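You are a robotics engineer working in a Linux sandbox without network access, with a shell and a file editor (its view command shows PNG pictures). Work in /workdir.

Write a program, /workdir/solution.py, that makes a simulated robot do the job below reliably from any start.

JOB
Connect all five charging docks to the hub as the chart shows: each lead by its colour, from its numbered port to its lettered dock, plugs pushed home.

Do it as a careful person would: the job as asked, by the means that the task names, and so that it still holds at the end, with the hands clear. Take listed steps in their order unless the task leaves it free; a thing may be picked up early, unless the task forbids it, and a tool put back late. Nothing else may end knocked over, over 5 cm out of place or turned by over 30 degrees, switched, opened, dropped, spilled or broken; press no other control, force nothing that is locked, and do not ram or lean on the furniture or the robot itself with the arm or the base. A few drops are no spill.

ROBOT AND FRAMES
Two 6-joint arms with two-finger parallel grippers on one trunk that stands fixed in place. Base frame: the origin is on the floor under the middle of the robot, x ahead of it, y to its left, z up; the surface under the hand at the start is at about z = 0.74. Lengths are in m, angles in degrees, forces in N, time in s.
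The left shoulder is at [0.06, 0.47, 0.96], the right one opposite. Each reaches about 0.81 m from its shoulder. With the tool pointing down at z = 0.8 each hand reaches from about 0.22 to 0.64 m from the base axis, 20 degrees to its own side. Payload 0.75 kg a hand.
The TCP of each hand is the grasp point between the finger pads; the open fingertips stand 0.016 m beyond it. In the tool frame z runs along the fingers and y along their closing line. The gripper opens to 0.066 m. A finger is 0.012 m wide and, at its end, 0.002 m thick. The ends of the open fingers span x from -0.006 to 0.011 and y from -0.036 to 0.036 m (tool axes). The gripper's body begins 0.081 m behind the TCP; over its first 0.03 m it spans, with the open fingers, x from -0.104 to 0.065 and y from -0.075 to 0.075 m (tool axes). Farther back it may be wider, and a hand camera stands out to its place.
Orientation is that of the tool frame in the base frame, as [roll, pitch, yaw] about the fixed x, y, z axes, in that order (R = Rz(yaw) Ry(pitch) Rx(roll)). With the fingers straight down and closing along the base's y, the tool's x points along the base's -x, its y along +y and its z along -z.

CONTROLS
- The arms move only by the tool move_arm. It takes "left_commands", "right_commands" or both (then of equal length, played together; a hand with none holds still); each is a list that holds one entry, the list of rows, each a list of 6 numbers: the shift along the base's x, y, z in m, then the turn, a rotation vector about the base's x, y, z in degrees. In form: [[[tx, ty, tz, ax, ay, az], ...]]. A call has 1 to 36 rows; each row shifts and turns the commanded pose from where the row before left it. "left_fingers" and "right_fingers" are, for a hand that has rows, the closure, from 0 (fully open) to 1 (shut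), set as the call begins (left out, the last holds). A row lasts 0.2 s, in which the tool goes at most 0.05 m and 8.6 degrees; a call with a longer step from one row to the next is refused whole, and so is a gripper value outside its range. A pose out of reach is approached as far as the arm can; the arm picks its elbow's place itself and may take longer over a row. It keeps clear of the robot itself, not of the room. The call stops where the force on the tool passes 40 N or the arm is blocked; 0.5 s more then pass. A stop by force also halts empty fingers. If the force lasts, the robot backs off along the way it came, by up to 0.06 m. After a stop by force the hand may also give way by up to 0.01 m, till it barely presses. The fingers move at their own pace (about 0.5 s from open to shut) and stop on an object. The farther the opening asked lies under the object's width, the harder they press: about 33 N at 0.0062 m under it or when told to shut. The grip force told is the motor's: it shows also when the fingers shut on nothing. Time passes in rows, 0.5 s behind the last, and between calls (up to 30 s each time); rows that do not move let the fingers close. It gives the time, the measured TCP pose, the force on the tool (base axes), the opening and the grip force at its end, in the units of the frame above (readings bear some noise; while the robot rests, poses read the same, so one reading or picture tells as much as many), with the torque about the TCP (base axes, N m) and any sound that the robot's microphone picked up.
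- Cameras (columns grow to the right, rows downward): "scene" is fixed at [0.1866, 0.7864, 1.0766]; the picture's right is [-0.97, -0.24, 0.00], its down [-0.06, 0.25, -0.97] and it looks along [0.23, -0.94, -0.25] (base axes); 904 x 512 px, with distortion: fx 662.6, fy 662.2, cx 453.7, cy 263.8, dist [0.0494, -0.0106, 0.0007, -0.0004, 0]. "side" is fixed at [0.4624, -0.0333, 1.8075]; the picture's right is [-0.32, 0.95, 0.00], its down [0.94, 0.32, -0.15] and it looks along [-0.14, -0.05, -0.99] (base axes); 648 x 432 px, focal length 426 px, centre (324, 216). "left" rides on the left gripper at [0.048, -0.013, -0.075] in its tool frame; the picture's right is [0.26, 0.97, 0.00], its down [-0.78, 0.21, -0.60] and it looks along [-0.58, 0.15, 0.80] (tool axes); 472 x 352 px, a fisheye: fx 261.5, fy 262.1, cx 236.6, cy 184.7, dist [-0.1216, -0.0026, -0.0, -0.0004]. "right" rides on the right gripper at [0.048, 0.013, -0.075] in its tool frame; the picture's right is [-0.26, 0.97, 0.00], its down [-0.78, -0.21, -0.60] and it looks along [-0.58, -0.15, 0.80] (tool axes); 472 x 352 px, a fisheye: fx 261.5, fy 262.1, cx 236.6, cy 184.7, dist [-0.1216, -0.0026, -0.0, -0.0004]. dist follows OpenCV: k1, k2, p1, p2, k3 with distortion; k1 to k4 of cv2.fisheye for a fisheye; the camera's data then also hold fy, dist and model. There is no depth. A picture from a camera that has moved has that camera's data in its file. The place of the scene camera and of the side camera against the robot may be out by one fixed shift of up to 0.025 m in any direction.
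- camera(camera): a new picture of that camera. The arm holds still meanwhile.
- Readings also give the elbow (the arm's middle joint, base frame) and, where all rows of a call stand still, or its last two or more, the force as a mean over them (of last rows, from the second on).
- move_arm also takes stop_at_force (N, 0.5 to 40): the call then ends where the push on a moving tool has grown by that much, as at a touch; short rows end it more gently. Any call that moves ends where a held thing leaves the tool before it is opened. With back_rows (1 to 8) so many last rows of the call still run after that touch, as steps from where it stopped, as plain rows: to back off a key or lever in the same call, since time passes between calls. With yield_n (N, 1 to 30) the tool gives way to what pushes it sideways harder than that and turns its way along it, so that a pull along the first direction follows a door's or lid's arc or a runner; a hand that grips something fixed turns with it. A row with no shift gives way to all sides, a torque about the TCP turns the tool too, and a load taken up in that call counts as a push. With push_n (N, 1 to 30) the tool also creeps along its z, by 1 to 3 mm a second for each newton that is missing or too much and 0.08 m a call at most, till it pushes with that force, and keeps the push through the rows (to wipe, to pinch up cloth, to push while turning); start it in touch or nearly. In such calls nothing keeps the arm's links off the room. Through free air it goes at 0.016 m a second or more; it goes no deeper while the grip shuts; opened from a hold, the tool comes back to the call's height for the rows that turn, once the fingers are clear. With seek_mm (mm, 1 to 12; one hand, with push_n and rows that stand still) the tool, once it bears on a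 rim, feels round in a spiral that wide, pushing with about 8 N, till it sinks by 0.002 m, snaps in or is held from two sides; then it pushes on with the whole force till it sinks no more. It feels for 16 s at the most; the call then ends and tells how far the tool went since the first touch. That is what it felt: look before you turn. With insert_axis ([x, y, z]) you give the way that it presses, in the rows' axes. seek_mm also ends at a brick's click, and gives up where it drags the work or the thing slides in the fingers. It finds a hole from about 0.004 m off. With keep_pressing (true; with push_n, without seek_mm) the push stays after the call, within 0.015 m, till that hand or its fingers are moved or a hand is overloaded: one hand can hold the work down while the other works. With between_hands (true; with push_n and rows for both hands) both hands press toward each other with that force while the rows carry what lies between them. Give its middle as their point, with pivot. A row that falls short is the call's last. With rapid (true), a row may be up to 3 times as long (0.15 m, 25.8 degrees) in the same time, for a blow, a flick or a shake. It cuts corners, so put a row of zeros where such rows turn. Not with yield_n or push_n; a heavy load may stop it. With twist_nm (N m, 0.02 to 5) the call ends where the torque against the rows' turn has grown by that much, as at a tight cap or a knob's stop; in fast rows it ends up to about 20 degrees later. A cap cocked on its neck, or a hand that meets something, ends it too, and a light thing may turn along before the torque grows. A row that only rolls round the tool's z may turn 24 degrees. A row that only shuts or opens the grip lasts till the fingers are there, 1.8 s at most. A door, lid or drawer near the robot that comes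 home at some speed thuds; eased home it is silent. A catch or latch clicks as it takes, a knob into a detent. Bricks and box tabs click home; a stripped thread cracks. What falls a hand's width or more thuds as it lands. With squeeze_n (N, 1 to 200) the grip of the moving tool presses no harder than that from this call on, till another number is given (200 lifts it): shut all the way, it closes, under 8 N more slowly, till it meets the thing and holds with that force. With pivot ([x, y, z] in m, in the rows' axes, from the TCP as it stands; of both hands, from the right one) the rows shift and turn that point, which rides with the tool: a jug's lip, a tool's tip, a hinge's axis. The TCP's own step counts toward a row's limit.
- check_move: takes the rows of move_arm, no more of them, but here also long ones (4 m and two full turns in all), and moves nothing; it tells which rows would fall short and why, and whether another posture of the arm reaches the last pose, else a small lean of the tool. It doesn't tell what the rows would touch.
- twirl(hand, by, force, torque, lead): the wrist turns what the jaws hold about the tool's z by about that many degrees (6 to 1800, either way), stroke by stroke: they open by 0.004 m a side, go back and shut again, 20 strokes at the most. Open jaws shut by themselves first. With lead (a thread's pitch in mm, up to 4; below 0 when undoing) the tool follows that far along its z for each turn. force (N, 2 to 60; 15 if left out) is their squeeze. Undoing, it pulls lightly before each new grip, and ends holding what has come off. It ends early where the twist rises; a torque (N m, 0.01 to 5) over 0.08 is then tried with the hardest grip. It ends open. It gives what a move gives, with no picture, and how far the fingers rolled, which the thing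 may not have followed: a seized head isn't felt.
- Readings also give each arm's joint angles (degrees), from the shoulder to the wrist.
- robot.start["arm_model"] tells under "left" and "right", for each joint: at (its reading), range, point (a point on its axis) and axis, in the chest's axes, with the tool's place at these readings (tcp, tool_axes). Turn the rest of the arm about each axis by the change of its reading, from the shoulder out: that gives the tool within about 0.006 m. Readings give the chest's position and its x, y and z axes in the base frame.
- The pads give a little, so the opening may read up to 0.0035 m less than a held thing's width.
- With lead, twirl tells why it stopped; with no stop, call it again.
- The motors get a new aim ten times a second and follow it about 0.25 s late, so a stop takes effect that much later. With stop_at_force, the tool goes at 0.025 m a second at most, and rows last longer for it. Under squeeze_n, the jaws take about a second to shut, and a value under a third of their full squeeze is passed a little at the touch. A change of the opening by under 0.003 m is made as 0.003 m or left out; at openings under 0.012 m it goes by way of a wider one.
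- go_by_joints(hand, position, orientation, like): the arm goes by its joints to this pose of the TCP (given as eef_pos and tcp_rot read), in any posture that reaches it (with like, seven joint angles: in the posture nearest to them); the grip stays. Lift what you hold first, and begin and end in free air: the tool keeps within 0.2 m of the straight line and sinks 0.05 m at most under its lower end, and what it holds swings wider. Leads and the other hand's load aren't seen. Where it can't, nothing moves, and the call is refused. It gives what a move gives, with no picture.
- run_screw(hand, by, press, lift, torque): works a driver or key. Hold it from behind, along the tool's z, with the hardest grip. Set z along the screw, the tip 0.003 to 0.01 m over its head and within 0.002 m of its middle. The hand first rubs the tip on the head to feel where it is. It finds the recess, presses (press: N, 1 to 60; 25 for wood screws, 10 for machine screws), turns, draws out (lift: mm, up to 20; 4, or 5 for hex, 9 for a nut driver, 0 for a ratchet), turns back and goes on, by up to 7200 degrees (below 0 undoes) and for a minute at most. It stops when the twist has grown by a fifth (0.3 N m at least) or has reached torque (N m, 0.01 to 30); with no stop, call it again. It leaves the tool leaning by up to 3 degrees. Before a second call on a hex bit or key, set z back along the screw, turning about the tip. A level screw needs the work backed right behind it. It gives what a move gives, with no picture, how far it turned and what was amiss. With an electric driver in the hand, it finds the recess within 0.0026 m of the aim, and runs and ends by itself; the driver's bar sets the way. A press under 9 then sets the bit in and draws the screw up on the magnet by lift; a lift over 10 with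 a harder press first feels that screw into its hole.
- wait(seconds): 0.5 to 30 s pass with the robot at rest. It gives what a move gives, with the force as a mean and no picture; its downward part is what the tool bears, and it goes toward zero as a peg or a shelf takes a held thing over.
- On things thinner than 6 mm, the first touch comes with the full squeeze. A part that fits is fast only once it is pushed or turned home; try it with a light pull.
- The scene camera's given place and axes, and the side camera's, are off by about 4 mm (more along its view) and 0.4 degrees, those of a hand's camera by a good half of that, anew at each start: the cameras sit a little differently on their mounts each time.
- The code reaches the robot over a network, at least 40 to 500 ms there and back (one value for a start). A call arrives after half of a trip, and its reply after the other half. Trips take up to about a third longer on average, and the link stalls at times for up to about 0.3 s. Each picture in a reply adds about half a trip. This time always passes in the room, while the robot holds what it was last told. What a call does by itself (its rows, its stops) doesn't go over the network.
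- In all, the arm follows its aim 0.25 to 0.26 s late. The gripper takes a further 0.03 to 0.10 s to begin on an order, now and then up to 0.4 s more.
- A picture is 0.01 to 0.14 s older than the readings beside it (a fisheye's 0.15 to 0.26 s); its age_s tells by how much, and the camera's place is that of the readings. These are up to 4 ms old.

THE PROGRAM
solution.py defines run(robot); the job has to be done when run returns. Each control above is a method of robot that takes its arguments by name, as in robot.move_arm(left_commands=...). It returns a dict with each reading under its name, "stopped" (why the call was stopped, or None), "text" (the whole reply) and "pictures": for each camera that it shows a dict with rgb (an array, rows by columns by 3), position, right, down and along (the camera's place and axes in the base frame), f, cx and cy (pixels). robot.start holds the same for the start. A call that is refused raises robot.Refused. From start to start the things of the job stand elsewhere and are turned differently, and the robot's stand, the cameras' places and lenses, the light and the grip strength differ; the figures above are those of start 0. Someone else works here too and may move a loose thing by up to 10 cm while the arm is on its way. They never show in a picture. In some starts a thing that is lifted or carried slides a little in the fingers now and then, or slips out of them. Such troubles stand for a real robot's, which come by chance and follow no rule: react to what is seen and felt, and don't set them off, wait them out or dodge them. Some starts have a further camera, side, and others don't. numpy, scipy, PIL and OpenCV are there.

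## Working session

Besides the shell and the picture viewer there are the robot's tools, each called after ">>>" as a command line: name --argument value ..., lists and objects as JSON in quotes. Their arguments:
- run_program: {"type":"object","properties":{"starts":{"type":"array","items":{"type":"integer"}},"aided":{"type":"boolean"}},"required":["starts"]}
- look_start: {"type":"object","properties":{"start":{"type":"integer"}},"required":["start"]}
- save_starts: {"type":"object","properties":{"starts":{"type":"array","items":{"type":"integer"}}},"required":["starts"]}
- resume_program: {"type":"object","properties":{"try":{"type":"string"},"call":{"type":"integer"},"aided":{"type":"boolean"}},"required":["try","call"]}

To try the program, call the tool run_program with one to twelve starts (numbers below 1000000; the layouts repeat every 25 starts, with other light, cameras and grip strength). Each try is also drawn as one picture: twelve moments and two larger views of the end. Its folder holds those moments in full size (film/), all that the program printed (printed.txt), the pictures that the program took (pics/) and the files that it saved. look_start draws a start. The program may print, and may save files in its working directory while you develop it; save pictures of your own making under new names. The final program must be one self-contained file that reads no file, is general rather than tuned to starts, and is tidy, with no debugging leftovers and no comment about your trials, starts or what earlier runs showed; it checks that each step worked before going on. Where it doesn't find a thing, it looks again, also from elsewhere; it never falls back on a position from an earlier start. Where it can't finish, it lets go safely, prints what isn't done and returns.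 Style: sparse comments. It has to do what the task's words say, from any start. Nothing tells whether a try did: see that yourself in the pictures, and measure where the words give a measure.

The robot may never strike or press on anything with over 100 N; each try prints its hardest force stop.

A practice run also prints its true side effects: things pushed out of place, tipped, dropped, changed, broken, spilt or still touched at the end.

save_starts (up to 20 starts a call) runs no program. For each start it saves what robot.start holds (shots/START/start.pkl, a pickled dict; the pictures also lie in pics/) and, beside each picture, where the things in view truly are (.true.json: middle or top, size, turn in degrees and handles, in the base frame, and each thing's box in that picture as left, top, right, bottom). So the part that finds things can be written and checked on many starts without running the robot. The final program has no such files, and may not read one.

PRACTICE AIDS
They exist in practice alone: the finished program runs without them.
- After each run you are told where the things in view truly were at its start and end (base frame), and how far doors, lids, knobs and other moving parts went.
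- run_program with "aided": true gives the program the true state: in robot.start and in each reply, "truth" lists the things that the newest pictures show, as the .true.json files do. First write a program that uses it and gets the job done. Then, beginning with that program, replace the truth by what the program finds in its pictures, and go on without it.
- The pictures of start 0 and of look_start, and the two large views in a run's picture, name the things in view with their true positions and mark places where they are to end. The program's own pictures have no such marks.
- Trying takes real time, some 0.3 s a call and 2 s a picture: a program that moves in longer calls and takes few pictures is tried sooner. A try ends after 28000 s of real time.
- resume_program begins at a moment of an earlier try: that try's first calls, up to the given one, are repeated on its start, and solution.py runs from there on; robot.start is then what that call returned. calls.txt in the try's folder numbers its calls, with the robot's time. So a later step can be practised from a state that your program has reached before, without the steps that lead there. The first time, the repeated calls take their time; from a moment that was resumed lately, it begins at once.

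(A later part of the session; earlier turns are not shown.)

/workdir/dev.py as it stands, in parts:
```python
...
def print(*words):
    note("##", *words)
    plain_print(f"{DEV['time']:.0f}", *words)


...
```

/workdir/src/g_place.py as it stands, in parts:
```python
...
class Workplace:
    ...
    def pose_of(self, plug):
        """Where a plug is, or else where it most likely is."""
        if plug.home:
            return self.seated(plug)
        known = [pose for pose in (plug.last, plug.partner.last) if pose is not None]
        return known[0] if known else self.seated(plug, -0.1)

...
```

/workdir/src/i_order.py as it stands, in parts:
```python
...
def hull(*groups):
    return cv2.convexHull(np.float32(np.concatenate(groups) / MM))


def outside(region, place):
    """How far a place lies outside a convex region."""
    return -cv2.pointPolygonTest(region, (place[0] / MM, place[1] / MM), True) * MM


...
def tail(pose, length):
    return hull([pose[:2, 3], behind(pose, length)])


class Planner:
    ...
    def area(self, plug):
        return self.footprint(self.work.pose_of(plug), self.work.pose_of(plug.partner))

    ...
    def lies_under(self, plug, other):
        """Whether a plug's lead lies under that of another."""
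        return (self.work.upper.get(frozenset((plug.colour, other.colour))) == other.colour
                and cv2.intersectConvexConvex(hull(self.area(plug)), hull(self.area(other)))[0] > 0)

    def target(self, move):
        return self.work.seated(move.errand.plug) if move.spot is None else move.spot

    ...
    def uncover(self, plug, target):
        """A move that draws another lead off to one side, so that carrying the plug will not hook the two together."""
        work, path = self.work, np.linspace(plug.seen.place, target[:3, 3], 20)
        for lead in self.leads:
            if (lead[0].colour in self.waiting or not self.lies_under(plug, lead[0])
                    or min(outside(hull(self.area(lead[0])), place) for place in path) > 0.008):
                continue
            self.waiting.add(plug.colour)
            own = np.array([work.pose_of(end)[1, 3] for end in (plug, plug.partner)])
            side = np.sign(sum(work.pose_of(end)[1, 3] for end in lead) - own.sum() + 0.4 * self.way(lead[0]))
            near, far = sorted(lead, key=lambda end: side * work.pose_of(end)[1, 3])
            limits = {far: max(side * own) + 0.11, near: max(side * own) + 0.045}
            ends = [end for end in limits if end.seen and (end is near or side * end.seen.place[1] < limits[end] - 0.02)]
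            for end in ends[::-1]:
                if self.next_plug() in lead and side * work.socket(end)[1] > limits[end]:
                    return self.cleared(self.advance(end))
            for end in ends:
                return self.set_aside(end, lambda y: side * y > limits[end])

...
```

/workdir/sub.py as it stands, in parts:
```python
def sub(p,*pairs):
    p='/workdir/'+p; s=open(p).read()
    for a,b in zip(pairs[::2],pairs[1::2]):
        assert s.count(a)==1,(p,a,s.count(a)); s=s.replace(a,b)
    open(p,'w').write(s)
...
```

```bash
cd /workdir; cat src/j_job.py; cat p1.py; cat y2.py
```

```text
# ---------------------------------------------------------------- the job

class Job(Workplace):
    def __init__(self, robot):
        super().__init__(robot)
        self.upper, self.known_inserters, self.known_takers = {}, {}, {}

    def errands(self, plug):
        return [Errand(self, arm, plug, pitch) for pitch in PITCHES for arm in self.arms]

    def inserters(self, plug):
        if plug not in self.known_inserters:
            self.known_inserters[plug] = [errand for errand in self.errands(plug) if errand.ease_in() > 0.1]
        return self.known_inserters[plug]

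    def takers(self, plug):
        """The errands that can take a plug up as it lies: by its body if possible, or else by its cable."""
        def able(errands):
            for errand in errands:
                errand.ease = errand.ease_at(plug.seen.pose)
            return [errand for errand in errands if errand.ease > 0.1]

        if plug.seen and plug not in self.known_takers:
            direct = able(self.errands(plug))
            tugs = (able([Tug(self, arm, plug, pitch, length, skew) for pitch in PITCHES for arm in self.arms])
                    for length, skew in Tug.GRIPS if self.snags(plug, self.trail(plug, plug.seen.pose, length)) < 15)
            self.known_takers[plug] = direct if direct and not plug.covered else next(filter(None, tugs), direct)
        return self.known_takers.get(plug, [])

    def scan_from(self, x, y, z, pitch):
        arm = max(self.arms, key=lambda arm: arm.sign * y + 0.02 * (arm not in self.parked))
        pose = tool_pose((x, y, z), 0, pitch)
        return self.scan(arm, pose, Arm.OPEN) if self.leeway(arm, pose) > -0.1 else None

    def search(self, plug, looks):
        """Looks for a plug, first near where it was."""
        ys, near = self.bench.places()[:, 1], self.pose_of(plug)[:2, 3]
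        stations = [(x, y, z) for x, z in ((0.33, 0.9), (0.26, 0.88), (0.4, 0.87))
                    for y in np.arange(ys.min() - 0.15 + 0.03 * (plug.failures % 3), ys.max() + 0.2, 0.09)]
        stations.sort(key=lambda station: np.hypot(station[0] + 0.05 - near[0], station[1] - near[1]))
        for station in stations[:looks]:
            if not (plug.seen and plug.seen.score > 0.66):
                self.scan_from(*station, (15 if abs(station[1]) < 0.2 else 5) * DEG)

    def crossings(self, planner, first, second):
        """Looks where two leads cross; gives for each place the lead on top, the place nearest to the plugs first."""
        near = np.array([behind(self.pose_of(end), back) for lead, other in ((first, second), (second, first))
                         for end in lead for back in np.arange(0, 0.19, 0.02)
                         if outside(hull(planner.area(other[0])), behind(self.pose_of(end), back)) < 0.012])
        evidence = {}
        for x, aside in ((0.25, 0), (0.27, 0.045), (0.24, -0.045)) if len(near) > 4 else ():
            plan = self.scan_from(x, near[:, 1].mean() + aside, 0.86, 5 * DEG)
            for place, value in plan.crossings(first[0].colour, second[0].colour) if plan else ():
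                if np.linalg.norm(near - place, axis=1).min() < 0.04:
                    place = next((known for known in evidence if np.linalg.norm(place - known) < 0.02), tuple(place))
                    evidence[place] = evidence.get(place, 0) + value
        if len(near) > 4: note("crossing", first[0].colour, second[0].colour, [(round(p[0] * 100), round(p[1] * 100), round(float(v), 2)) for p, v in evidence.items()])  # dev
        least = np.clip(0.5 * max(map(abs, evidence.values()), default=0), 0.1, 0.6)
        places = sorted(evidence, key=lambda place: sum(self.nearest(lead, place)[0] for lead in (first, second)))
        return [(place, first if evidence[place] > 0 else second) for place in places if abs(evidence[place]) > least]

    def nearest(self, lead, place):
        """The distance of a lead's nearer plug from a place, and that plug."""
        return min(((np.linalg.norm(self.pose_of(end)[:2, 3] - place), end) for end in lead), key=lambda pair: pair[0])

    def sort_out(self, planner, first, second):
        """Finds which of two leads lies on top; where they are hooked together, lifts one off the first crossing."""
        for _ in range(4):
            crossings = self.crossings(planner, first, second)
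            if not crossings:
                return
            (front, top), (rear, under) = crossings[0], next((c for c in crossings if c[1] != crossings[0][1]), crossings[0])
            self.upper[frozenset((first[0].colour, second[0].colour))] = under[0].colour
            self.known_takers = {}
            move = under != top and planner.unhook(self.nearest(top, front)[1], self.nearest(under, front)[1], rear)
            if not move:
                return
            try:
                self.handle(planner, move.errand, move.spot)
            except Trouble as trouble:
                print(trouble)
            overhead()  # dev

    def handle(self, planner, errand, spot):
        """Carries a plug to its socket, or to the pose spot on the table."""
        plug = errand.plug
        note(plug, plug.label, errand.arm.side + "tug" * isinstance(errand, Tug), round(errand.pitch / DEG), "from", plug.seen.place * 1000, round(heading(plug.seen.pose) / DEG), "via", None if spot is None else (spot[:2, 3] * 1000, round(heading(spot) / DEG)))  # dev
        try:
            errand.take()
            planner.note_lift(plug)
            self.cables[plug.colour][:], self.sharpness[:], plug.covered = 0, 2.2, False
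            if spot is None:
                errand.insert()
            else:
                plug.tried.append(spot[1, 3])
                errand.lay(spot)
        except Moved:
            raise
        except Trouble:
            self.recover(errand)
            raise

    def recover(self, errand):
        """Lays a plug that is still in the hand back where it was, or else lifts the empty hand clear."""
        arm, plug, tool = errand.arm, errand.plug, self.bench.true(errand.arm)
        if errand.grasp is not None and errand.origin is not None and errand.holds():
            self.move(arm, shifted(tool, min(0, self.bench.front() - 0.05 - tool[0, 3]) * X), step=0.012, free=False)
            return errand.lay(errand.origin)
        if errand.origin is not None and not plug.home:
            plug.last = errand.shape.lying(*tool[:2, 3], facing(tool))
            plug.home = np.linalg.norm(tool[:3, 3] - self.socket(plug)) < 0.06
        plug.doubted = plug.home
        errand.let_go(Errand.TIGHT_MARGIN)
        self.scan(arm)

    def verify(self, plug):
        """Looks closely whether a plug is home, and presses it in if it stands out."""
        errand = easiest(self.errands(plug), Errand.ease_in)
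        tool, colouring = grasp_pose(plug.shape, self.seated(plug), errand.pitch), 0
        for back, aside in ((0.02, 0), (0.035, 0.025), (0.01, -0.02)):
            view = self.scan(errand.arm, shifted(backed(tool, back, 0.05), aside * errand.arm.sign * Y), 0.04).view
            gap, colouring = self.gap(view, plug), colouring + self.colouring(view, plug) / 3
            if gap is not None and gap < 2.2 * MM:
                break
        plug.doubted = False
        if gap is None and (colouring < 0.5 or plug.colour == "white"):
            plug.home, plug.last = False, self.seated(plug, -0.04)
            raise Trouble(f"{plug} has come out")
        if gap is not None and gap > 2.2 * MM:
            plug.failures += 1
            try:
                errand.push_home(gap)
            except Trouble:
                self.recover(errand)
                raise

    def step(self, planner, plug):
        """Makes the next move toward connecting a plug."""
        for other in self.plugs:
            if not other.home and not other.seen and (other is plug or other.failures < 2):
                self.search(other, 40 if other is plug else 5)
                other.failures += not other.seen
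        self.known_takers = {}
        move = planner.next_move()
        if not move:
            plug.seen, plug.tried = None, []
            raise Trouble(f"{plug} cannot be taken up")
        self.handle(planner, move.errand, move.spot)
        overhead()  # dev

    def work_through(self, planner):
        """Goes on till every plug is home or given up; tells whether any had to be moved."""
        moved = False
        for _ in range(80):
            popped = any("pop" in arm.heard for arm in self.arms)
            for arm in self.arms:
                arm.heard.clear()
            for plug in self.plugs:
                plug.doubted = plug.home and (plug.doubted or popped)
            doubted = [plug for plug in self.plugs if plug.doubted and not plug.given_up]
            plug = min(doubted, key=lambda plug: self.socket(plug)[1]) if doubted else planner.next_plug()
            if overtime(): return False  # dev
            if plug is None:
                break
            try:
                if doubted:
                    self.verify(plug)
                else:
                    moved = True
                    self.step(planner, plug)
            except Trouble as trouble:
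                print(trouble)
                plug.failures += 0.25 if isinstance(trouble, Moved) else 1
        return moved

    def connect(self):
        """Connects the leads, then looks over all plugs again till nothing is left to put right."""
        for plug in self.plugs:
            self.search(plug, 6)
        planner = Planner(self)
        for first, second in itertools.combinations(planner.leads, 2):
            self.sort_out(planner, first, second)
        self.work_through(planner)
        for _ in range(3):
            for plug in self.plugs:
                plug.doubted, plug.failures = plug.home, min(plug.failures, Plug.PATIENCE / 2)
            if not self.work_through(planner):
                return


def run(robot):
    job = Job(robot)
    try:
        job.survey()
        job.connect()
    except Trouble as trouble:
        print(trouble)
    for arm in job.arms:
        try:
            job.park(arm)
        except Trouble as trouble:
            print(trouble)
    for plug in job.plugs:
        if not plug.home or plug.doubted:
            print(f"not done: {plug} is not home")
exec(open('/workdir/lib.py').read())
import json
def paint(job,p):
    job.cables[p.colour][:]=0
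    a,b=job.pose_of(p),job.pose_of(p.partner); t=np.linspace(0,1,40)[:,None]
    for k in np.arange(0.02,0.4,0.005):
        P=[behind(a,.023),behind(a,k),behind(b,k),behind(b,.023)]; c=(1-t)**3*P[0]+3*t*(1-t)**2*P[1]+3*t*t*(1-t)*P[2]+t**3*P[3]
        if np.linalg.norm(np.diff(c,axis=0),axis=1).sum()>0.375: break
    cv2.polylines(job.cables[p.colour],[Plan.cells(c).astype(np.int32)],False,1,4)
    for q in (a,b): cv2.fillConvexPoly(job.cables[p.colour],cv2.convexHull(Plan.cells(transform(q,p.shape.grip)).astype(np.int32)),1)
def put(job,p,pose):
    if pose is None: p.home,p.seen=True,None
    else: p.seen=Sighting(p.colour,p.kind,pose,0.9,4); p.last=pose
def fake(s):
    rb=Rb(); rb.start=pickle.load(open(f'/workdir/shots/{s}/start.pkl','rb')); job=Job(rb); o=OFF.get(s%25,0)
    job.bench.add(Hub,np.array([0.525,-0.005+o]),(1e-3,1e-3))
    for y in (0.25,0.16,-0.175,-0.265,-0.355): job.bench.add(Dock,np.array([0.525,y+o]),(1e-3,1e-3))
    T={}
    for f in glob.glob(f'/workdir/shots/{s}/pics/*.true.json'):
        for t in json.load(open(f))['things']:
            if 'plug' in t['name']: T[tuple(t['name'].split()[:2])]=t
    chart=dict(yellow=(0,3),red=(1,1),green=(2,4),blue=(3,2),white=(4,5))
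    for p in job.plugs:
        p.part,p.offset=(0,Hub.SOCKETS[chart[p.colour][0]]) if p.kind=='flat' else (chart[p.colour][1],Dock.SOCKETS[0])
    for p in job.plugs:
        t=T.get((p.colour,p.kind))
        if t is None:
            u=T.get((p.colour,p.partner.kind)) or dict(centre=[0.42,o+dict(green=.25,red=.07,yellow=0,white=-.2,blue=-.33)[p.colour]+(0.045 if p.kind=='round' else -0.045),0],yaw=-90)
            t=dict(centre=np.add(u['centre'],(0,0.09 if p.kind=='flat' else -0.09,0)),yaw=u['yaw'])
        put(job,p,p.shape.lying(*t['centre'][:2],(t['yaw']+90)*DEG))
    for p in job.plugs[::2]: paint(job,p)
    UP={1:'rg',4:'rg',5:'wb',11:'wb',18:'wb ry',8:'yr',9:'yr',17:'yr',24:'bw gr',10:'ry',12:'ry',3:'ry bw',6:'wy',15:'yw rg',22:'rg',19:'bw',23:'bw'}; N={c[0]:c for c in TINTS}
    for a,b in ('gr','ry','yw','wb'): job.upper[frozenset((N[a],N[b]))]=N[(a,b)[FLIP]]
    for a,b in UP.get(s%25,'').split()*(FLIP==0): job.upper[frozenset((N[a],N[b]))]=N[a]
    return job
import os
FLIP=int(os.environ.get('FLIP',0)); dice=np.random.default_rng(FLIP)
def settle(job,p,spot):
    put(job,p,spot); q=p.partner
    for a,b in ((q,p),(p,q)):
        if a.home: continue
        A,B=job.pose_of(a),job.pose_of(b); d=A[:2,3]-B[:2,3]; n=np.linalg.norm(d); xy=B[:2,3]+d*min(1,0.335/n); n=min(n,0.335); ch=np.arctan2(d[1],d[0]); sl=1-n/0.42
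        sd=1 if a.kind=='flat' else -1; lp=b.home and sd*d[1]<-0.04
        if b.home and not lp: ch=sd*(sd*ch%(2*np.pi))
        nat=np.sign(ch)*max(0,abs(ch)-sl**.5*(2+.3*sl)+(n>0.19)*(12 if b.home else 4)*DEG+lp*25*DEG); h=heading(A)
        tol=np.interp(n,(0.16,0.21),(19,3))*DEG*(1 if a is p else 1.5)
        put(job,a,a.shape.lying(*xy,np.clip(h,nat-tol,nat+tol)+dice.normal()*4*DEG*(a is p or n>0.2)))
    paint(job,p)
def pic(job,txt):
    im=np.full((450,1240,3),90,np.uint8)
    for c,bgr in (('white',(255,255,255)),('green',(0,200,0)),('yellow',(0,220,255)),('blue',(255,100,0)),('red',(0,0,255))): im[job.cables[c]>0.5]=bgr
    im=np.ascontiguousarray(cv2.resize(im[:390,80:1160][::-1,::-1],None,fx=1/3.2,fy=1/3.2,interpolation=cv2.INTER_AREA)); cv2.putText(im,txt,(2,118),0,0.4,(0,255,255),1); im[:2]=0; im[:,:2]=0; return im
if __name__=='__main__':
  ims=[]
  for s in map(int,sys.argv[1:]):
    job=fake(s); t=time.time(); P=Planner(job); out=[]; ims.append(pic(job,str(s)))
    if s in (11,13):
        g={(p.colour[0]+p.kind[0]):p for p in job.plugs}; a,b,piv=(g['rf'],g['gr'],(0.31,0.21)) if s==11 else (g['gr'],g['rf'],(0.25,0.18))
        m=P.unhook(a,b,piv); job.upper[frozenset(('red','green'))]=b.colour; print(m.errand.arm.side,m.spot[:3,3]*1000,heading(m.spot)/DEG); put(job,a,m.spot); paint(job,a); ims.append(pic(job,'unhook'))
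    while P.next_plug() and len(out)<30:
        job.known_takers={}; m=P.next_move()
        if not m: out.append(f'STUCK {P.next_plug()}'); break
        e,spot,_=m; p=e.plug; hook=[l[0].colour[0] for l in P.leads if P.lies_under(p,l[0]) and outside(hull(P.area(l[0])),p.seen.place)<0]; P.note_lift(p); settle(job,p,spot)
        if spot is not None: p.tried.append(spot[1,3])
        if hook: out.append('HOOK'+hook[0])
        out.append(p.colour[0]+p.kind[0]+(f'({spot[0,3]*100:.0f},{spot[1,3]*100:.0f},{heading(spot)/DEG:.0f})' if spot is not None else f'={e.arm.side[0].upper()}{e.pitch/DEG:.0f}')); ims.append(pic(job,out[-1]))
    print(s,'o',OFF.get(s,0),len(out),f'{time.time()-t:.0f}s',' '.join(out),flush=True)
  show(ims[:44],4)
import re
R=lambda n:{l.split()[0]:re.sub(r'=[LR]\d+','=',l).split() for f in 'ab' for l in open(f'v/{n}_{f}.txt')}
o,n=R('old'),R('new')
for k in o:
    a,b=([re.sub(r'\(.*','.',w) for w in x[k][5:]] for x in (o,n))
    if a!=b: print(k,len(a),' '.join(o[k][5:]),'\n  ->',len(b),' '.join(n[k][5:]))
print(sum(len(x)-5 for x in o.values()),sum(len(x)-5 for x in n.values()))
```

```bash
cd /workdir; diff src_v5/i_order.py src/i_order.py; python3 y2.py; cat v/old_a.txt v/old_b.txt | cut -c1-330
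```

```text
34c34,35
<         self.work, self.lane, self.waiting = work, work.bench.front() - self.LANE, set()
---
>         self.work, self.lane = work, work.bench.front() - self.LANE
>         self.waiting, self.drawn, self.pending = set(), set(), []
157a159,161
>     def target(self, move):
>         return self.work.seated(move.errand.plug) if move.spot is None else move.spot
> 
160,161c164
<         work, plug = self.work, move.errand.plug
<         target = work.seated(plug) if move.spot is None else move.spot
---
>         work, plug, target = self.work, move.errand.plug, self.target(move)
169,171c172,174
<     def uncover(self, plug):
<         """A move that draws another lead off to one side, so that lifting the plug will not hook the two together."""
<         work = self.work
---
>     def uncover(self, plug, target):
>         """A move that draws another lead off to one side, so that carrying the plug will not hook the two together."""
>         work, path = self.work, np.linspace(plug.seen.place, target[:3, 3], 20)
174c177
<                     or outside(hull(self.area(lead[0])), plug.seen.place) > 0.008):
---
>                     or min(outside(hull(self.area(lead[0])), place) for place in path) > 0.008):
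187a191,220
>     def unhook(self, plug, other, pivot):
>         """A move that takes a plug across the leg of another lead, with its cable running straight from the pivot."""
>         pose = self.work.pose_of(other)
>         side = -np.sign(transform(inverse(pose), self.work.pose_of(plug)[:3, 3])[1])
>         rated = []
>         for along in np.arange(-0.07, 0.03, 0.015):
>             place = transform(pose, (along, 0.045 * side, 0))[:2]
>             rated.append((abs(along + 0.01), plug.shape.lying(*place, np.arctan2(*(place - pivot)[::-1]))))
>         return self.best_move(plug, rated, 0)
> 
>     def draw_out(self, plug):
>         """A move that draws a loop away from where the plug's lead has to turn over, which would knot the two."""
>         claim = self.claim((plug, plug.partner))
>         ys = claim[:, 0, 1] * MM
>         for lead in self.leads:
>             loop = self.area(lead[0])[1::2].mean(0)
>             if (plug not in lead and lead not in self.drawn and all(end.seen for end in lead)
>                     and not self.in_order(plug) and outside(claim, loop) < 0.01):
>                 side = np.sign(sum(end.seen.place[1] for end in lead) / 2 - ys.mean())
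>                 shift = np.clip(max(side * ys) - side * loop[1] + 0.02, 0.06, 0.13)
>                 self.drawn.add(lead)
>                 for end in sorted(lead, key=lambda end: -side * end.seen.place[1]):
>                     self.pending.append((end, side, min(side * end.seen.place[1] + shift, 0.48)))
>         while self.pending:
>             end, side, limit = self.pending[0]
>             move = end.seen and side * end.seen.place[1] < limit - 0.02 and self.set_aside(end, lambda y: side * y > limit)
>             if move:
>                 return move
>             self.pending.pop(0)
> 
195c228
<         move = self.uncover(plug)
---
>         move = self.uncover(plug, plug.seen.pose)
218,219c251,253
<             plug.asides += 1
<             return move
---
>             first = self.uncover(plug, move.spot)
>             plug.asides += not first
>             return first or move
223c257
<         first = move and self.uncover(move.errand.plug)
---
>         first = move and self.uncover(move.errand.plug, self.target(move))
234c268
<         return self.cleared(self.advance(self.next_plug()))
---
>         return self.draw_out(self.next_plug()) or self.cleared(self.advance(self.next_plug()))
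11 24 rr(44,11,0) yf= wf(30,-15,67) yr= wf= br(32,-35,0) wr(40,-17,-20) bf(28,-25,0) HOOKy wr= gf(44,43,13) gr(44,36,0) rf= rr= br(32,-31,0) bf(32,-4,22) bf= br(32,-7,-70) br= gr(32,12,-60) gf(32,18,0) gr(32,-12,-30) gf= gr= 
  -> 21 rr(44,11,0) yf= wf(30,-15,67) yr= HOOKw bf(28,-37,-24) wf= br(30,-31,0) wr= gf(44,43,13) gr(44,36,0) rf= rr= br(30,-3,37) bf= br= gr(32,12,-60) gf(32,18,0) gr(32,-11,-27) gf= gr=
12 20 wf= bf(36,-29,0) wr= rr(30,20,-22) yf= yr(32,-7,-70) yr= rf= rr(32,11,-70) gr(40,40,-2) rr= gr(32,18,-56) gf(32,24,0) gr(32,-6,-30) gf= gr= bf(32,-1,54) br(32,-7,0) bf= br= 
  -> 19 wf= bf(36,-29,0) wr= rr(30,20,-22) yf= yr(32,-7,-70) yr= rf= gr(40,40,-2) rr= gr(32,18,-56) gf(32,24,0) gr(32,-6,-30) gf= gr= bf(32,-1,54) br(32,-7,0) bf= br=
13 22 wf(36,-23,28) yf(32,6,50) rr(30,12,-55) yf= yr= wf= bf(40,-40,0) wr= gf(40,37,25) gr(40,30,0) rf= rr= gr(30,2,-56) gf(32,8,0) gr(32,-21,-27) gf= gr= bf(32,-17,52) br(32,-23,0) bf= br(32,-7,-70) br= 
  -> 21 wf(36,-23,28) yf(32,6,50) rr(30,12,-55) yf= yr= wf= bf(40,-40,0) wr= gf(40,37,25) rf= gr(28,20,-41) rr= gf(32,26,0) gr(32,-3,-27) gf= gr= bf(32,-17,52) br(32,-23,0) bf= br(32,-7,-70) br=
15 19 rr(40,10,0) yf= wf(32,-22,39) yr= wf= bf(44,-40,0) wr= gf(44,31,16) gr(30,26,-41) rf= rr= gr(32,0,-60) gf= gr= bf(32,-15,46) br(32,-21,0) bf= br(32,-7,-70) br= 
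  -> 19 rr(40,10,0) yf= wf(32,-22,39) yr= wf= bf(44,-40,0) wr= gf(44,31,16) rf= gr(30,23,-35) rr= gr(32,0,-60) gf= gr= bf(32,-15,46) br(32,-21,0) bf= br(32,-7,-70) br=
21 18 yf(32,8,47) rr(40,12,-31) yf= wf(40,-22,17) yr= wf= bf(32,-36,38) wr= rf= rr= bf(32,-8,60) br(32,-14,0) bf= br= gf(32,34,38) gr(32,0,-39) gf= gr= 
  -> 19 yf(32,8,47) rr(40,12,-31) yf= wf(40,-22,17) yr= wf= bf(32,-36,38) wr= rf= rr= bf(32,-8,60) br(32,-14,0) bf= br= gf(32,34,38) gr(30,0,-43) gf= gr(32,-18,-70) gr=
24 23 rr(32,10,-33) yf= wf(30,-15,26) yr= bf(44,-40,0) wf= br(32,-35,34) wr= gf(44,40,22) gr(44,29,0) rf= rr= br(32,-10,59) bf(32,-16,0) br(32,14,30) bf= br= gf(32,35,31) gr(32,2,-39) gf(32,8,0) gr(32,-19,-22) gf= gr= 
  -> 22 gr(44,29,0) rr(32,10,-33) yf= wf(30,-17,28) yr= bf(44,-40,0) wf= br(32,-35,34) wr= gr(44,35,0) gf(44,29,0) rf= rr= br(32,-10,59) bf(32,-16,0) br(32,13,27) bf= br= gf(32,7,-55) gr(32,13,0) gf= gr=
517 512
0 o -0.05 21 12s rr(40,6,0) yf=L28 wf(28,-20,23) yr=R22 wf=R28 bf(30,-38,19) wr=R15 rf(32,-2,-8) rf=R34 gr(44,24,0) rr=L22 bf(32,-14,42) br(32,-20,0) bf=R15 br(32,-12,-70) br=L28 gr(32,-2,-47) gf(32,4,0) gr(32,-25,-27) gf=R22 gr=R22
1 o -0.05 21 9s rr(44,9,0) yf=L34 wf(44,-27,0) yr=R22 wf=R22 bf(44,-44,0) wr=R15 rf(32,-2,-23) rf=R34 gr(30,20,-49) rr=L22 gr(32,-4,-50) gf(32,2,0) gr(32,-28,-30) gf=R22 gr=R22 bf(32,-17,57) br(32,-24,0) bf=R15 br(32,-12,-70) br=L28
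2 o 0 17 8s rr(36,11,-37) yf=L34 yr=R22 wf=R22 bf(40,-40,27) wr=R22 rf=L28 gr(30,23,-23) rr=L22 gr(32,0,-44) gf=L40 gr=R8 bf(32,-15,61) br(32,-21,0) bf=R22 br(32,-7,-70) br=L22
3 o 0 21 10s wf=R22 bf(36,-41,40) wr=R22 rf(40,17,0) rr(28,-7,-48) yf=L22 yr(32,-17,-70) rr(28,3,-30) yr=R22 rf=L28 rr=L22 bf(32,-8,57) br(32,-14,0) bf=R22 br=L34 gf(32,35,43) gr(32,1,-39) gf(32,7,0) gr(32,-22,-27) gf=R34 gr=R22
4 o 0 19 9s rr(32,9,-43) yf=L22 wf(36,-22,29) yr=R22 wf=R15 bf(32,-36,0) wr=R22 rf=L28 gf(44,29,0) gr(28,14,-56) rr=L22 gf(32,20,0) gr(32,-9,-27) gf=L40 gr=R22 bf(32,-7,46) br(32,-13,0) bf=R22 br=L28
5 o 0 21 10s rr(32,9,-21) yf=L22 wf(30,-21,54) yr=R22 wf=R8 br(30,-33,-4) wr(32,-17,-70) bf(30,-25,0) wr=R22 rf=L28 gr(44,29,-11) rr=L22 bf(32,-4,24) bf=R22 br(32,-7,-70) br=L22 gr(32,9,-70) gf(32,21,0) gr(32,-8,-27) gf=L40 gr=R22
6 o 0 22 14s wf(28,3,37) rr(44,10,0) yf(35,7,20) wf(28,12,49) yf=L22 wr(32,-20,-30) yr=R22 wf=R22 bf(30,-31,17) wr=R22 rf=L28 gr(40,29,-0) rr=L22 bf(32,-7,53) br(32,-13,0) bf=R22 br=L34 gr(32,7,-51) gf(32,13,0) gr(30,-13,-25) gf=L40 gr=R22
7 o 0 20 13s rf(44,21,0) rr(44,15,0) yf=L22 wr(44,-22,0) wf(30,-16,39) yr=R22 wf=R15 bf(44,-39,0) wr=R22 rf=L28 gf(44,29,0) gr(30,25,-44) rr=L22 gr(32,-1,-59) gf=L40 gr=R8 bf(32,-8,54) br(32,-14,0) bf=R22 br=L34
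8 o 0 22 14s rf(40,11,0) wf(36,-22,7) yr=R22 yf(44,-10,4) rr(28,1,-23) yf(32,6,70) yf=L22 wf=R22 bf(32,-38,56) wr=R22 rf=L28 gr(44,29,-6) rr=L22 bf(32,-12,63) br(32,-18,0) bf=R22 br=L46 gr(32,7,-64) gf(32,13,0) gr(30,-13,-25) gf=L40 gr=R22
9 o -0.1 24 14s rf(40,0,0) wf(30,-28,35) yr=R22 yf(44,-21,7) wf(30,-30,42) rr(28,-9,-24) yf=R28 wf=R8 bf(32,-46,46) wr=R15 gf(44,29,16) gr(44,21,0) rf=R22 rr=L22 gr(32,-2,-60) gf(32,4,0) gr(32,-25,-27) gf=R22 gr=R22 bf(32,-22,53) br(32,-28,0) bf=R8 br(32,-14,-70) br=L34
10 o 0.05 18 8s rr(44,16,0) yf=L22 wf(32,-14,15) yr=R22 wf=R28 bf(44,-34,5) wr=R22 rf=L22 gr(44,34,0) rr=L22 gr(32,2,-47) gf=L22 gr(32,-21,-70) gr=R22 bf(30,-10,70) br(32,-16,0) bf=R40 br=L40
11 o 0 24 11s rr(44,11,0) yf=L22 wf(30,-15,67) yr=R22 wf=R15 br(32,-35,0) wr(40,-17,-20) bf(28,-25,0) HOOKy wr=R22 gf(44,43,13) gr(44,36,0) rf=L28 rr=L22 br(32,-31,0) bf(32,-4,22) bf=R22 br(32,-7,-70) br=L22 gr(32,12,-60) gf(32,18,0) gr(32,-12,-30) gf=L40 gr=R22
12 o 0.1 20 9s wf=L34 bf(36,-29,0) wr=R22 rr(30,20,-22) yf=L22 yr(32,-7,-70) yr=R22 rf=L22 rr(32,11,-70) gr(40,40,-2) rr=L22 gr(32,18,-56) gf(32,24,0) gr(32,-6,-30) gf=L22 gr=R22 bf(32,-1,54) br(32,-7,0) bf=L22 br=L22
13 o 0 22 14s wf(36,-23,28) yf(32,6,50) rr(30,12,-55) yf=L22 yr=R22 wf=R15 bf(40,-40,0) wr=R22 gf(40,37,25) gr(40,30,0) rf=L22 rr=L22 gr(30,2,-56) gf(32,8,0) gr(32,-21,-27) gf=R34 gr=R22 bf(32,-17,52) br(32,-23,0) bf=R34 br(32,-7,-70) br=L22
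14 o 0 21 10s rr(30,8,-15) yf=L28 wf(40,-22,0) yr=R22 wf=R22 bf(32,-37,34) wr=R22 gf(44,40,0) gr(44,33,0) rf=L28 rr(32,-1,-70) rr=L22 gr(32,10,-59) gf(32,16,0) gr(32,-13,-27) gf=L40 gr=R22 bf(32,-5,49) br(32,-11,0) bf=R22 br=L22
15 o 0 19 10s rr(40,10,0) yf=L22 wf(32,-22,39) yr=R22 wf=R15 bf(44,-40,0) wr=R22 gf(44,31,16) gr(30,26,-41) rf=L28 rr=L22 gr(32,0,-60) gf=L40 gr=R8 bf(32,-15,46) br(32,-21,0) bf=R22 br(32,-7,-70) br=L22
16 o -0.05 22 11s yf(32,3,44) rr(40,6,-34) yf=L28 wf(36,-27,0) yr=R22 wf=R22 bf(40,-45,0) wr=R15 rf(32,-2,-8) rf=R34 rr=L22 bf(32,-22,52) br(32,-28,0) bf=R8 br(32,-12,-70) br=L28 gr(32,5,-70) gf(32,13,0) gr(30,-13,-25) gf(32,-6,0) gf=R22 gr=R22
17 o 0 20 11s wf=R22 bf(32,-36,0) wr=R22 yr(32,-16,-68) yf(44,1,0) rr(40,11,0) yf=L22 yr=R22 rf=L28 gr(44,29,0) rr=L22 gr(32,1,-53) gf(32,7,0) gr(32,-23,-30) gf=R34 gr=R22 bf(32,-11,45) br(32,-17,0) bf=R22 br=L40
18 o 0.1 23 11s rf(36,21,41) rr(30,20,-33) yf=L22 yr=R34 br(40,-29,0) wf(32,3,52) wr(32,-5,0) wf=L28 bf(30,-20,16) wr=R22 rf=L22 gf(44,40,0) gr(28,29,-52) rr=L15 gf(32,35,0) gr(30,3,-41) gf=L22 gr(32,-14,-70) gr=R22 bf(32,1,48) br(30,-5,0) bf=L22 br=L22
19 o 0 18 9s rr(44,11,0) yf=L22 bf(30,-33,-22) wf(40,-21,24) yr=R22 wf=R15 br(28,-28,0) wr=R22 rf=L28 rr=L22 br(32,-1,33) bf=R22 br=L22 gr(32,1,-55) gf(32,7,0) gr(32,-21,-25) gf=R34 gr=R22
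20 o 0.05 19 10s rr(44,17,0) yf=L22 yr=R22 bf(28,-26,32) wf=R28 br(40,-34,0) wr=R22 rf=L22 gr(36,35,-11) rr=L22 bf(32,-5,46) br(32,-11,0) bf=R40 br=L28 gr(32,10,-48) gf(32,16,0) gr(32,-13,-27) gf=L22 gr=R22
21 o 0 18 9s yf(32,8,47) rr(40,12,-31) yf=L22 wf(40,-22,17) yr=R22 wf=R15 bf(32,-36,38) wr=R22 rf=L28 rr=L22 bf(32,-8,60) br(32,-14,0) bf=R22 br=L34 gf(32,34,38) gr(32,0,-39) gf=L40 gr=R8
22 o 0 21 12s rr(36,11,-3) yf=L22 wf(36,-22,15) yr=R22 wf=R15 bf(32,-35,6) wr=R22 gf(36,41,0) gr(40,34,0) rf=L22 rr=L22 gr(32,10,-41) gf(32,16,0) gr(32,-14,-30) gf=L40 gr=R22 bf(32,-15,38) br(32,-21,0) bf=R22 br(32,-7,-70) br=L22
23 o -0.05 21 10s yf(32,2,33) rr(40,5,-18) yf=L34 yr=R22 br(40,-45,0) bf(28,-24,44) wf=R15 wr=R15 rf(32,-2,-11) rf=R34 rr=L22 br(32,-30,0) bf=R8 br(32,-12,-70) br=L28 gr(32,6,-61) gf(32,13,0) gr(30,-13,-25) gf(32,-6,0) gf=R22 gr=R22
24 o 0 23 14s rr(32,10,-33) yf=L28 wf(30,-15,26) yr=R22 bf(44,-40,0) wf=R15 br(32,-35,34) wr=R22 gf(44,40,22) gr(44,29,0) rf=L28 rr=L22 br(32,-10,59) bf(32,-16,0) br(32,14,30) bf=R22 br=L22 gf(32,35,31) gr(32,2,-39) gf(32,8,0) gr(32,-19,-22) gf=R34 gr=R22
```

```bash
cd /workdir; cat > e1.py <<'E'
from sub import *
sub('src/i_order.py','''            if (lead[0].colour in self.waiting or not self.lies_under(plug, lead[0])
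                    or min(outside(hull(self.area(lead[0])), place) for place in path) > 0.008):
                continue
''','''            if lead[0].colour in self.waiting or not self.lies_under(plug, lead[0]) or not any(end.seen for end in lead):
                continue
            margins = [outside(hull(self.area(lead[0])), place) for place in path]
            if margins[0] > 0.008 and min(margins) > -0.012:
                continue
''')
E
python3 e1.py; python3 build.py; (python3 p1.py 0 1 2 3 4 5 6 7 8 9 10 11 12 > v/new_a.txt &  python3 p1.py 13 14 15 16 17 18 19 20 21 22 23 24 > v/new_b.txt; wait); grep -v '^[lr]' v/new_a.txt > v/t; mv v/t v/new_a.txt; grep -v '^[lr]' v/new_b.txt > v/t; mv v/t v/new_b.txt; python3 y2.py
```

```text
2190 lines
24 23 rr(32,10,-33) yf= wf(30,-15,26) yr= bf(44,-40,0) wf= br(32,-35,34) wr= gf(44,40,22) gr(44,29,0) rf= rr= br(32,-10,59) bf(32,-16,0) br(32,14,30) bf= br= gf(32,35,31) gr(32,2,-39) gf(32,8,0) gr(32,-19,-22) gf= gr= 
  -> 22 gr(44,29,0) rr(32,10,-33) yf= wf(30,-16,26) yr= bf(44,-40,0) wf= br(32,-35,34) wr= gr(44,35,0) gf(44,29,0) rf= rr= br(32,-9,60) bf(32,-15,0) br(30,15,35) bf= br= gf(32,7,-55) gr(32,13,0) gf= gr=
517 516
```

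```bash
cd /workdir; python3 p1.py 13 | cut -c1-300; cp v/a.png v/p13.png 2>/dev/null; ls -t v | head -3; python3 p1.py 24 | cut -c1-300; ls -t v | head -3
```

```text
left [403.8  92.  746. ] -29.762486666788526
13 o 0 22 15s wf(36,-23,28) yf(32,6,50) rr(30,12,-55) yf=L22 yr=R22 wf=R15 bf(40,-40,0) wr=R22 gf(40,37,25) gr(40,30,0) rf=L22 rr=L22 gr(30,2,-56) gf(32,8,0) gr(32,-21,-27) gf=R34 gr=R22 bf(32,-17,52) br(32,-23,0) bf=R34 br(32,-7,-70) br=L22
p13.png
b.png
new_b.txt
24 o 0 22 13s gr(44,29,0) rr(32,10,-33) yf=L28 wf(30,-16,26) yr=R22 bf(44,-40,0) wf=R15 br(32,-35,34) wr=R22 gr(44,35,0) gf(44,29,0) rf=L28 rr=L22 br(32,-10,59) bf(32,-16,0) br(32,13,27) bf=R22 br=L22 gf(32,7,-55) gr(32,13,0) gf=L40 gr=R34
b.png
p13.png
new_b.txt
```

```bash
cd /workdir; cp v/b.png v/p24.png; python3 p1.py 13 >/dev/null; python3 -c "
import cv2,numpy as np
a=cv2.imread('v/b.png');b=cv2.imread('v/p24.png');h=121
cv2.imwrite('v/c.png',np.vstack([a[:h*4],b[:h*4]]));print(a.shape)"
```

```text
(732, 1352, 3)
```

View /workdir/v/c.png

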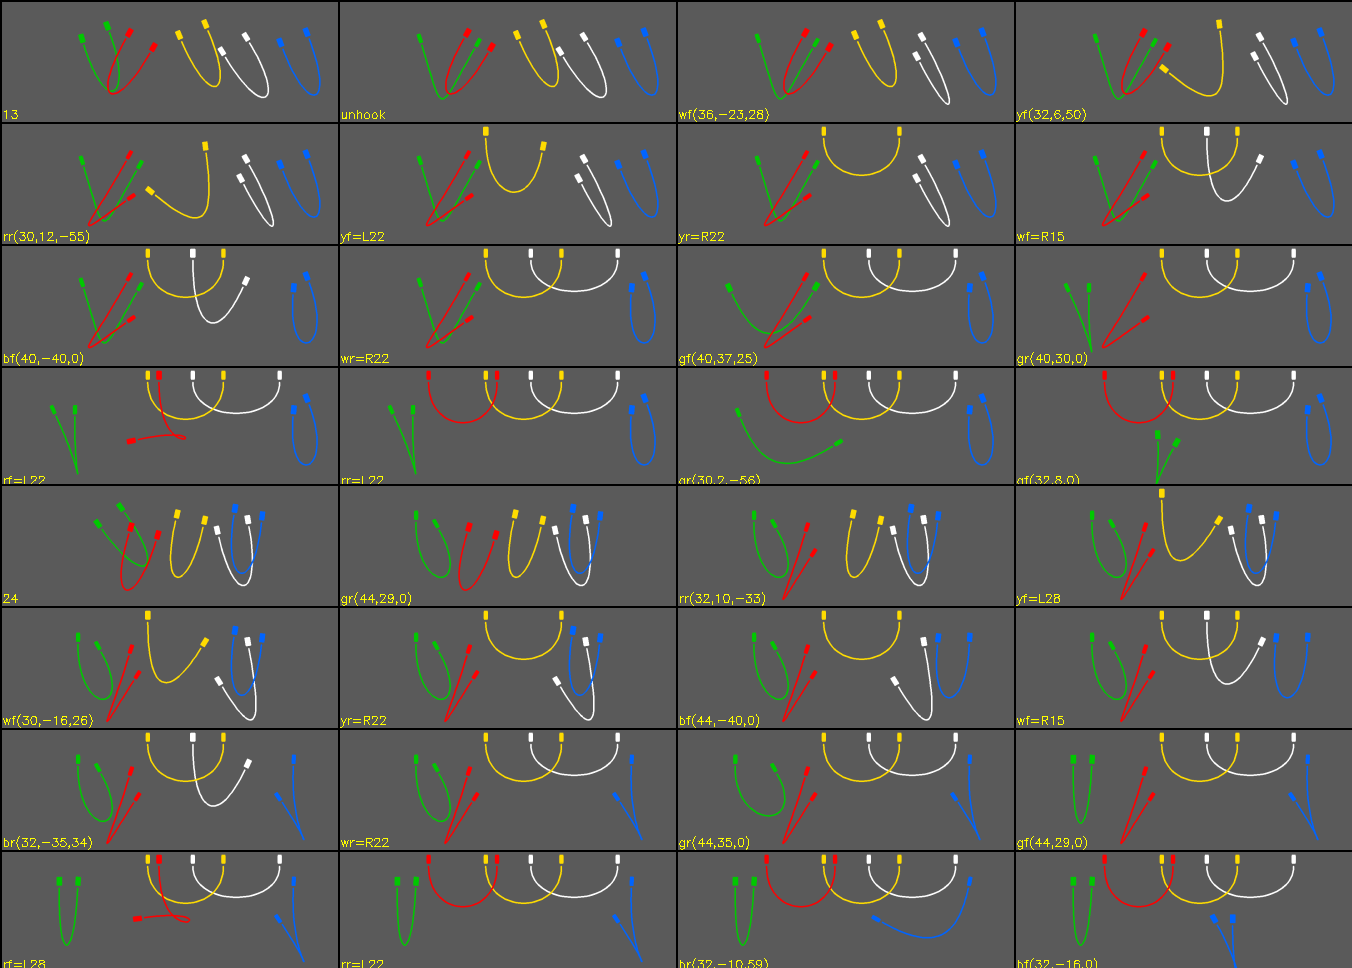

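```bash
cd /workdir; cat > e1.py <<'E'
from sub import *
sub('src/i_order.py','''            margins = [outside(hull(self.area(lead[0])), place) for place in path]
            if margins[0] > 0.008 and min(margins) > -0.012:
                continue
''','''            over_leg = min(outside(tail(work.pose_of(end), 0.1), place) for end in lead for place in path)
            if min(over_leg, outside(hull(self.area(lead[0])), plug.seen.place)) > 0.008:
                continue
''','np.linspace(plug.seen.place, target[:3, 3], 20)','np.linspace(plug.seen.place, target[:3, 3], 30)')
E
python3 e1.py; python3 build.py; (python3 p1.py 0 1 2 3 4 5 6 7 8 9 10 11 12 > v/new_a.txt &  python3 p1.py 13 14 15 16 17 18 19 20 21 22 23 24 > v/new_b.txt; wait); grep -v '^[lr]' v/new_a.txt > v/t; mv v/t v/new_a.txt; grep -v '^[lr]' v/new_b.txt > v/t; mv v/t v/new_b.txt; python3 y2.py; grep '^11 ' v/new_a.txt
```

```text
2190 lines
13 22 wf(36,-23,28) yf(32,6,50) rr(30,12,-55) yf= yr= wf= bf(40,-40,0) wr= gf(40,37,25) gr(40,30,0) rf= rr= gr(30,2,-56) gf(32,8,0) gr(32,-21,-27) gf= gr= bf(32,-17,52) br(32,-23,0) bf= br(32,-7,-70) br= 
  -> 21 wf(36,-23,28) yf(32,6,50) rr(30,12,-55) yf= yr= wf= bf(40,-40,0) wr= gf(40,37,25) rf= gr(28,20,-41) rr= gf(32,26,0) gr(32,-3,-27) gf= gr= bf(32,-17,52) br(32,-23,0) bf= br(32,-7,-70) br=
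15 19 rr(40,10,0) yf= wf(32,-22,39) yr= wf= bf(44,-40,0) wr= gf(44,31,16) gr(30,26,-41) rf= rr= gr(32,0,-60) gf= gr= bf(32,-15,46) br(32,-21,0) bf= br(32,-7,-70) br= 
  -> 19 rr(40,10,0) yf= wf(32,-22,39) yr= wf= bf(44,-40,0) wr= gf(44,31,16) rf= gr(30,23,-35) rr= gr(32,0,-60) gf= gr= bf(32,-15,46) br(32,-21,0) bf= br(32,-7,-70) br=
21 18 yf(32,8,47) rr(40,12,-31) yf= wf(40,-22,17) yr= wf= bf(32,-36,38) wr= rf= rr= bf(32,-8,60) br(32,-14,0) bf= br= gf(32,34,38) gr(32,0,-39) gf= gr= 
  -> 19 yf(32,8,47) rr(40,12,-31) yf= wf(40,-22,17) yr= wf= bf(32,-36,38) wr= rf= rr= bf(32,-8,60) br(32,-14,0) bf= br= gf(32,34,38) gr(30,0,-43) gf= gr(32,-18,-70) gr=
517 517
11 o 0 24 11s rr(44,11,0) yf=L22 wf(30,-15,67) yr=R22 wf=R15 br(32,-35,0) wr(40,-17,-20) bf(28,-25,0) HOOKy wr=R22 gf(44,43,13) gr(44,36,0) rf=L28 rr=L22 br(32,-31,0) bf(32,-4,22) bf=R22 br(32,-7,-70) br=L22 gr(32,12,-60) gf(32,18,0) gr(32,-12,-30) gf=L40 gr=R22
```

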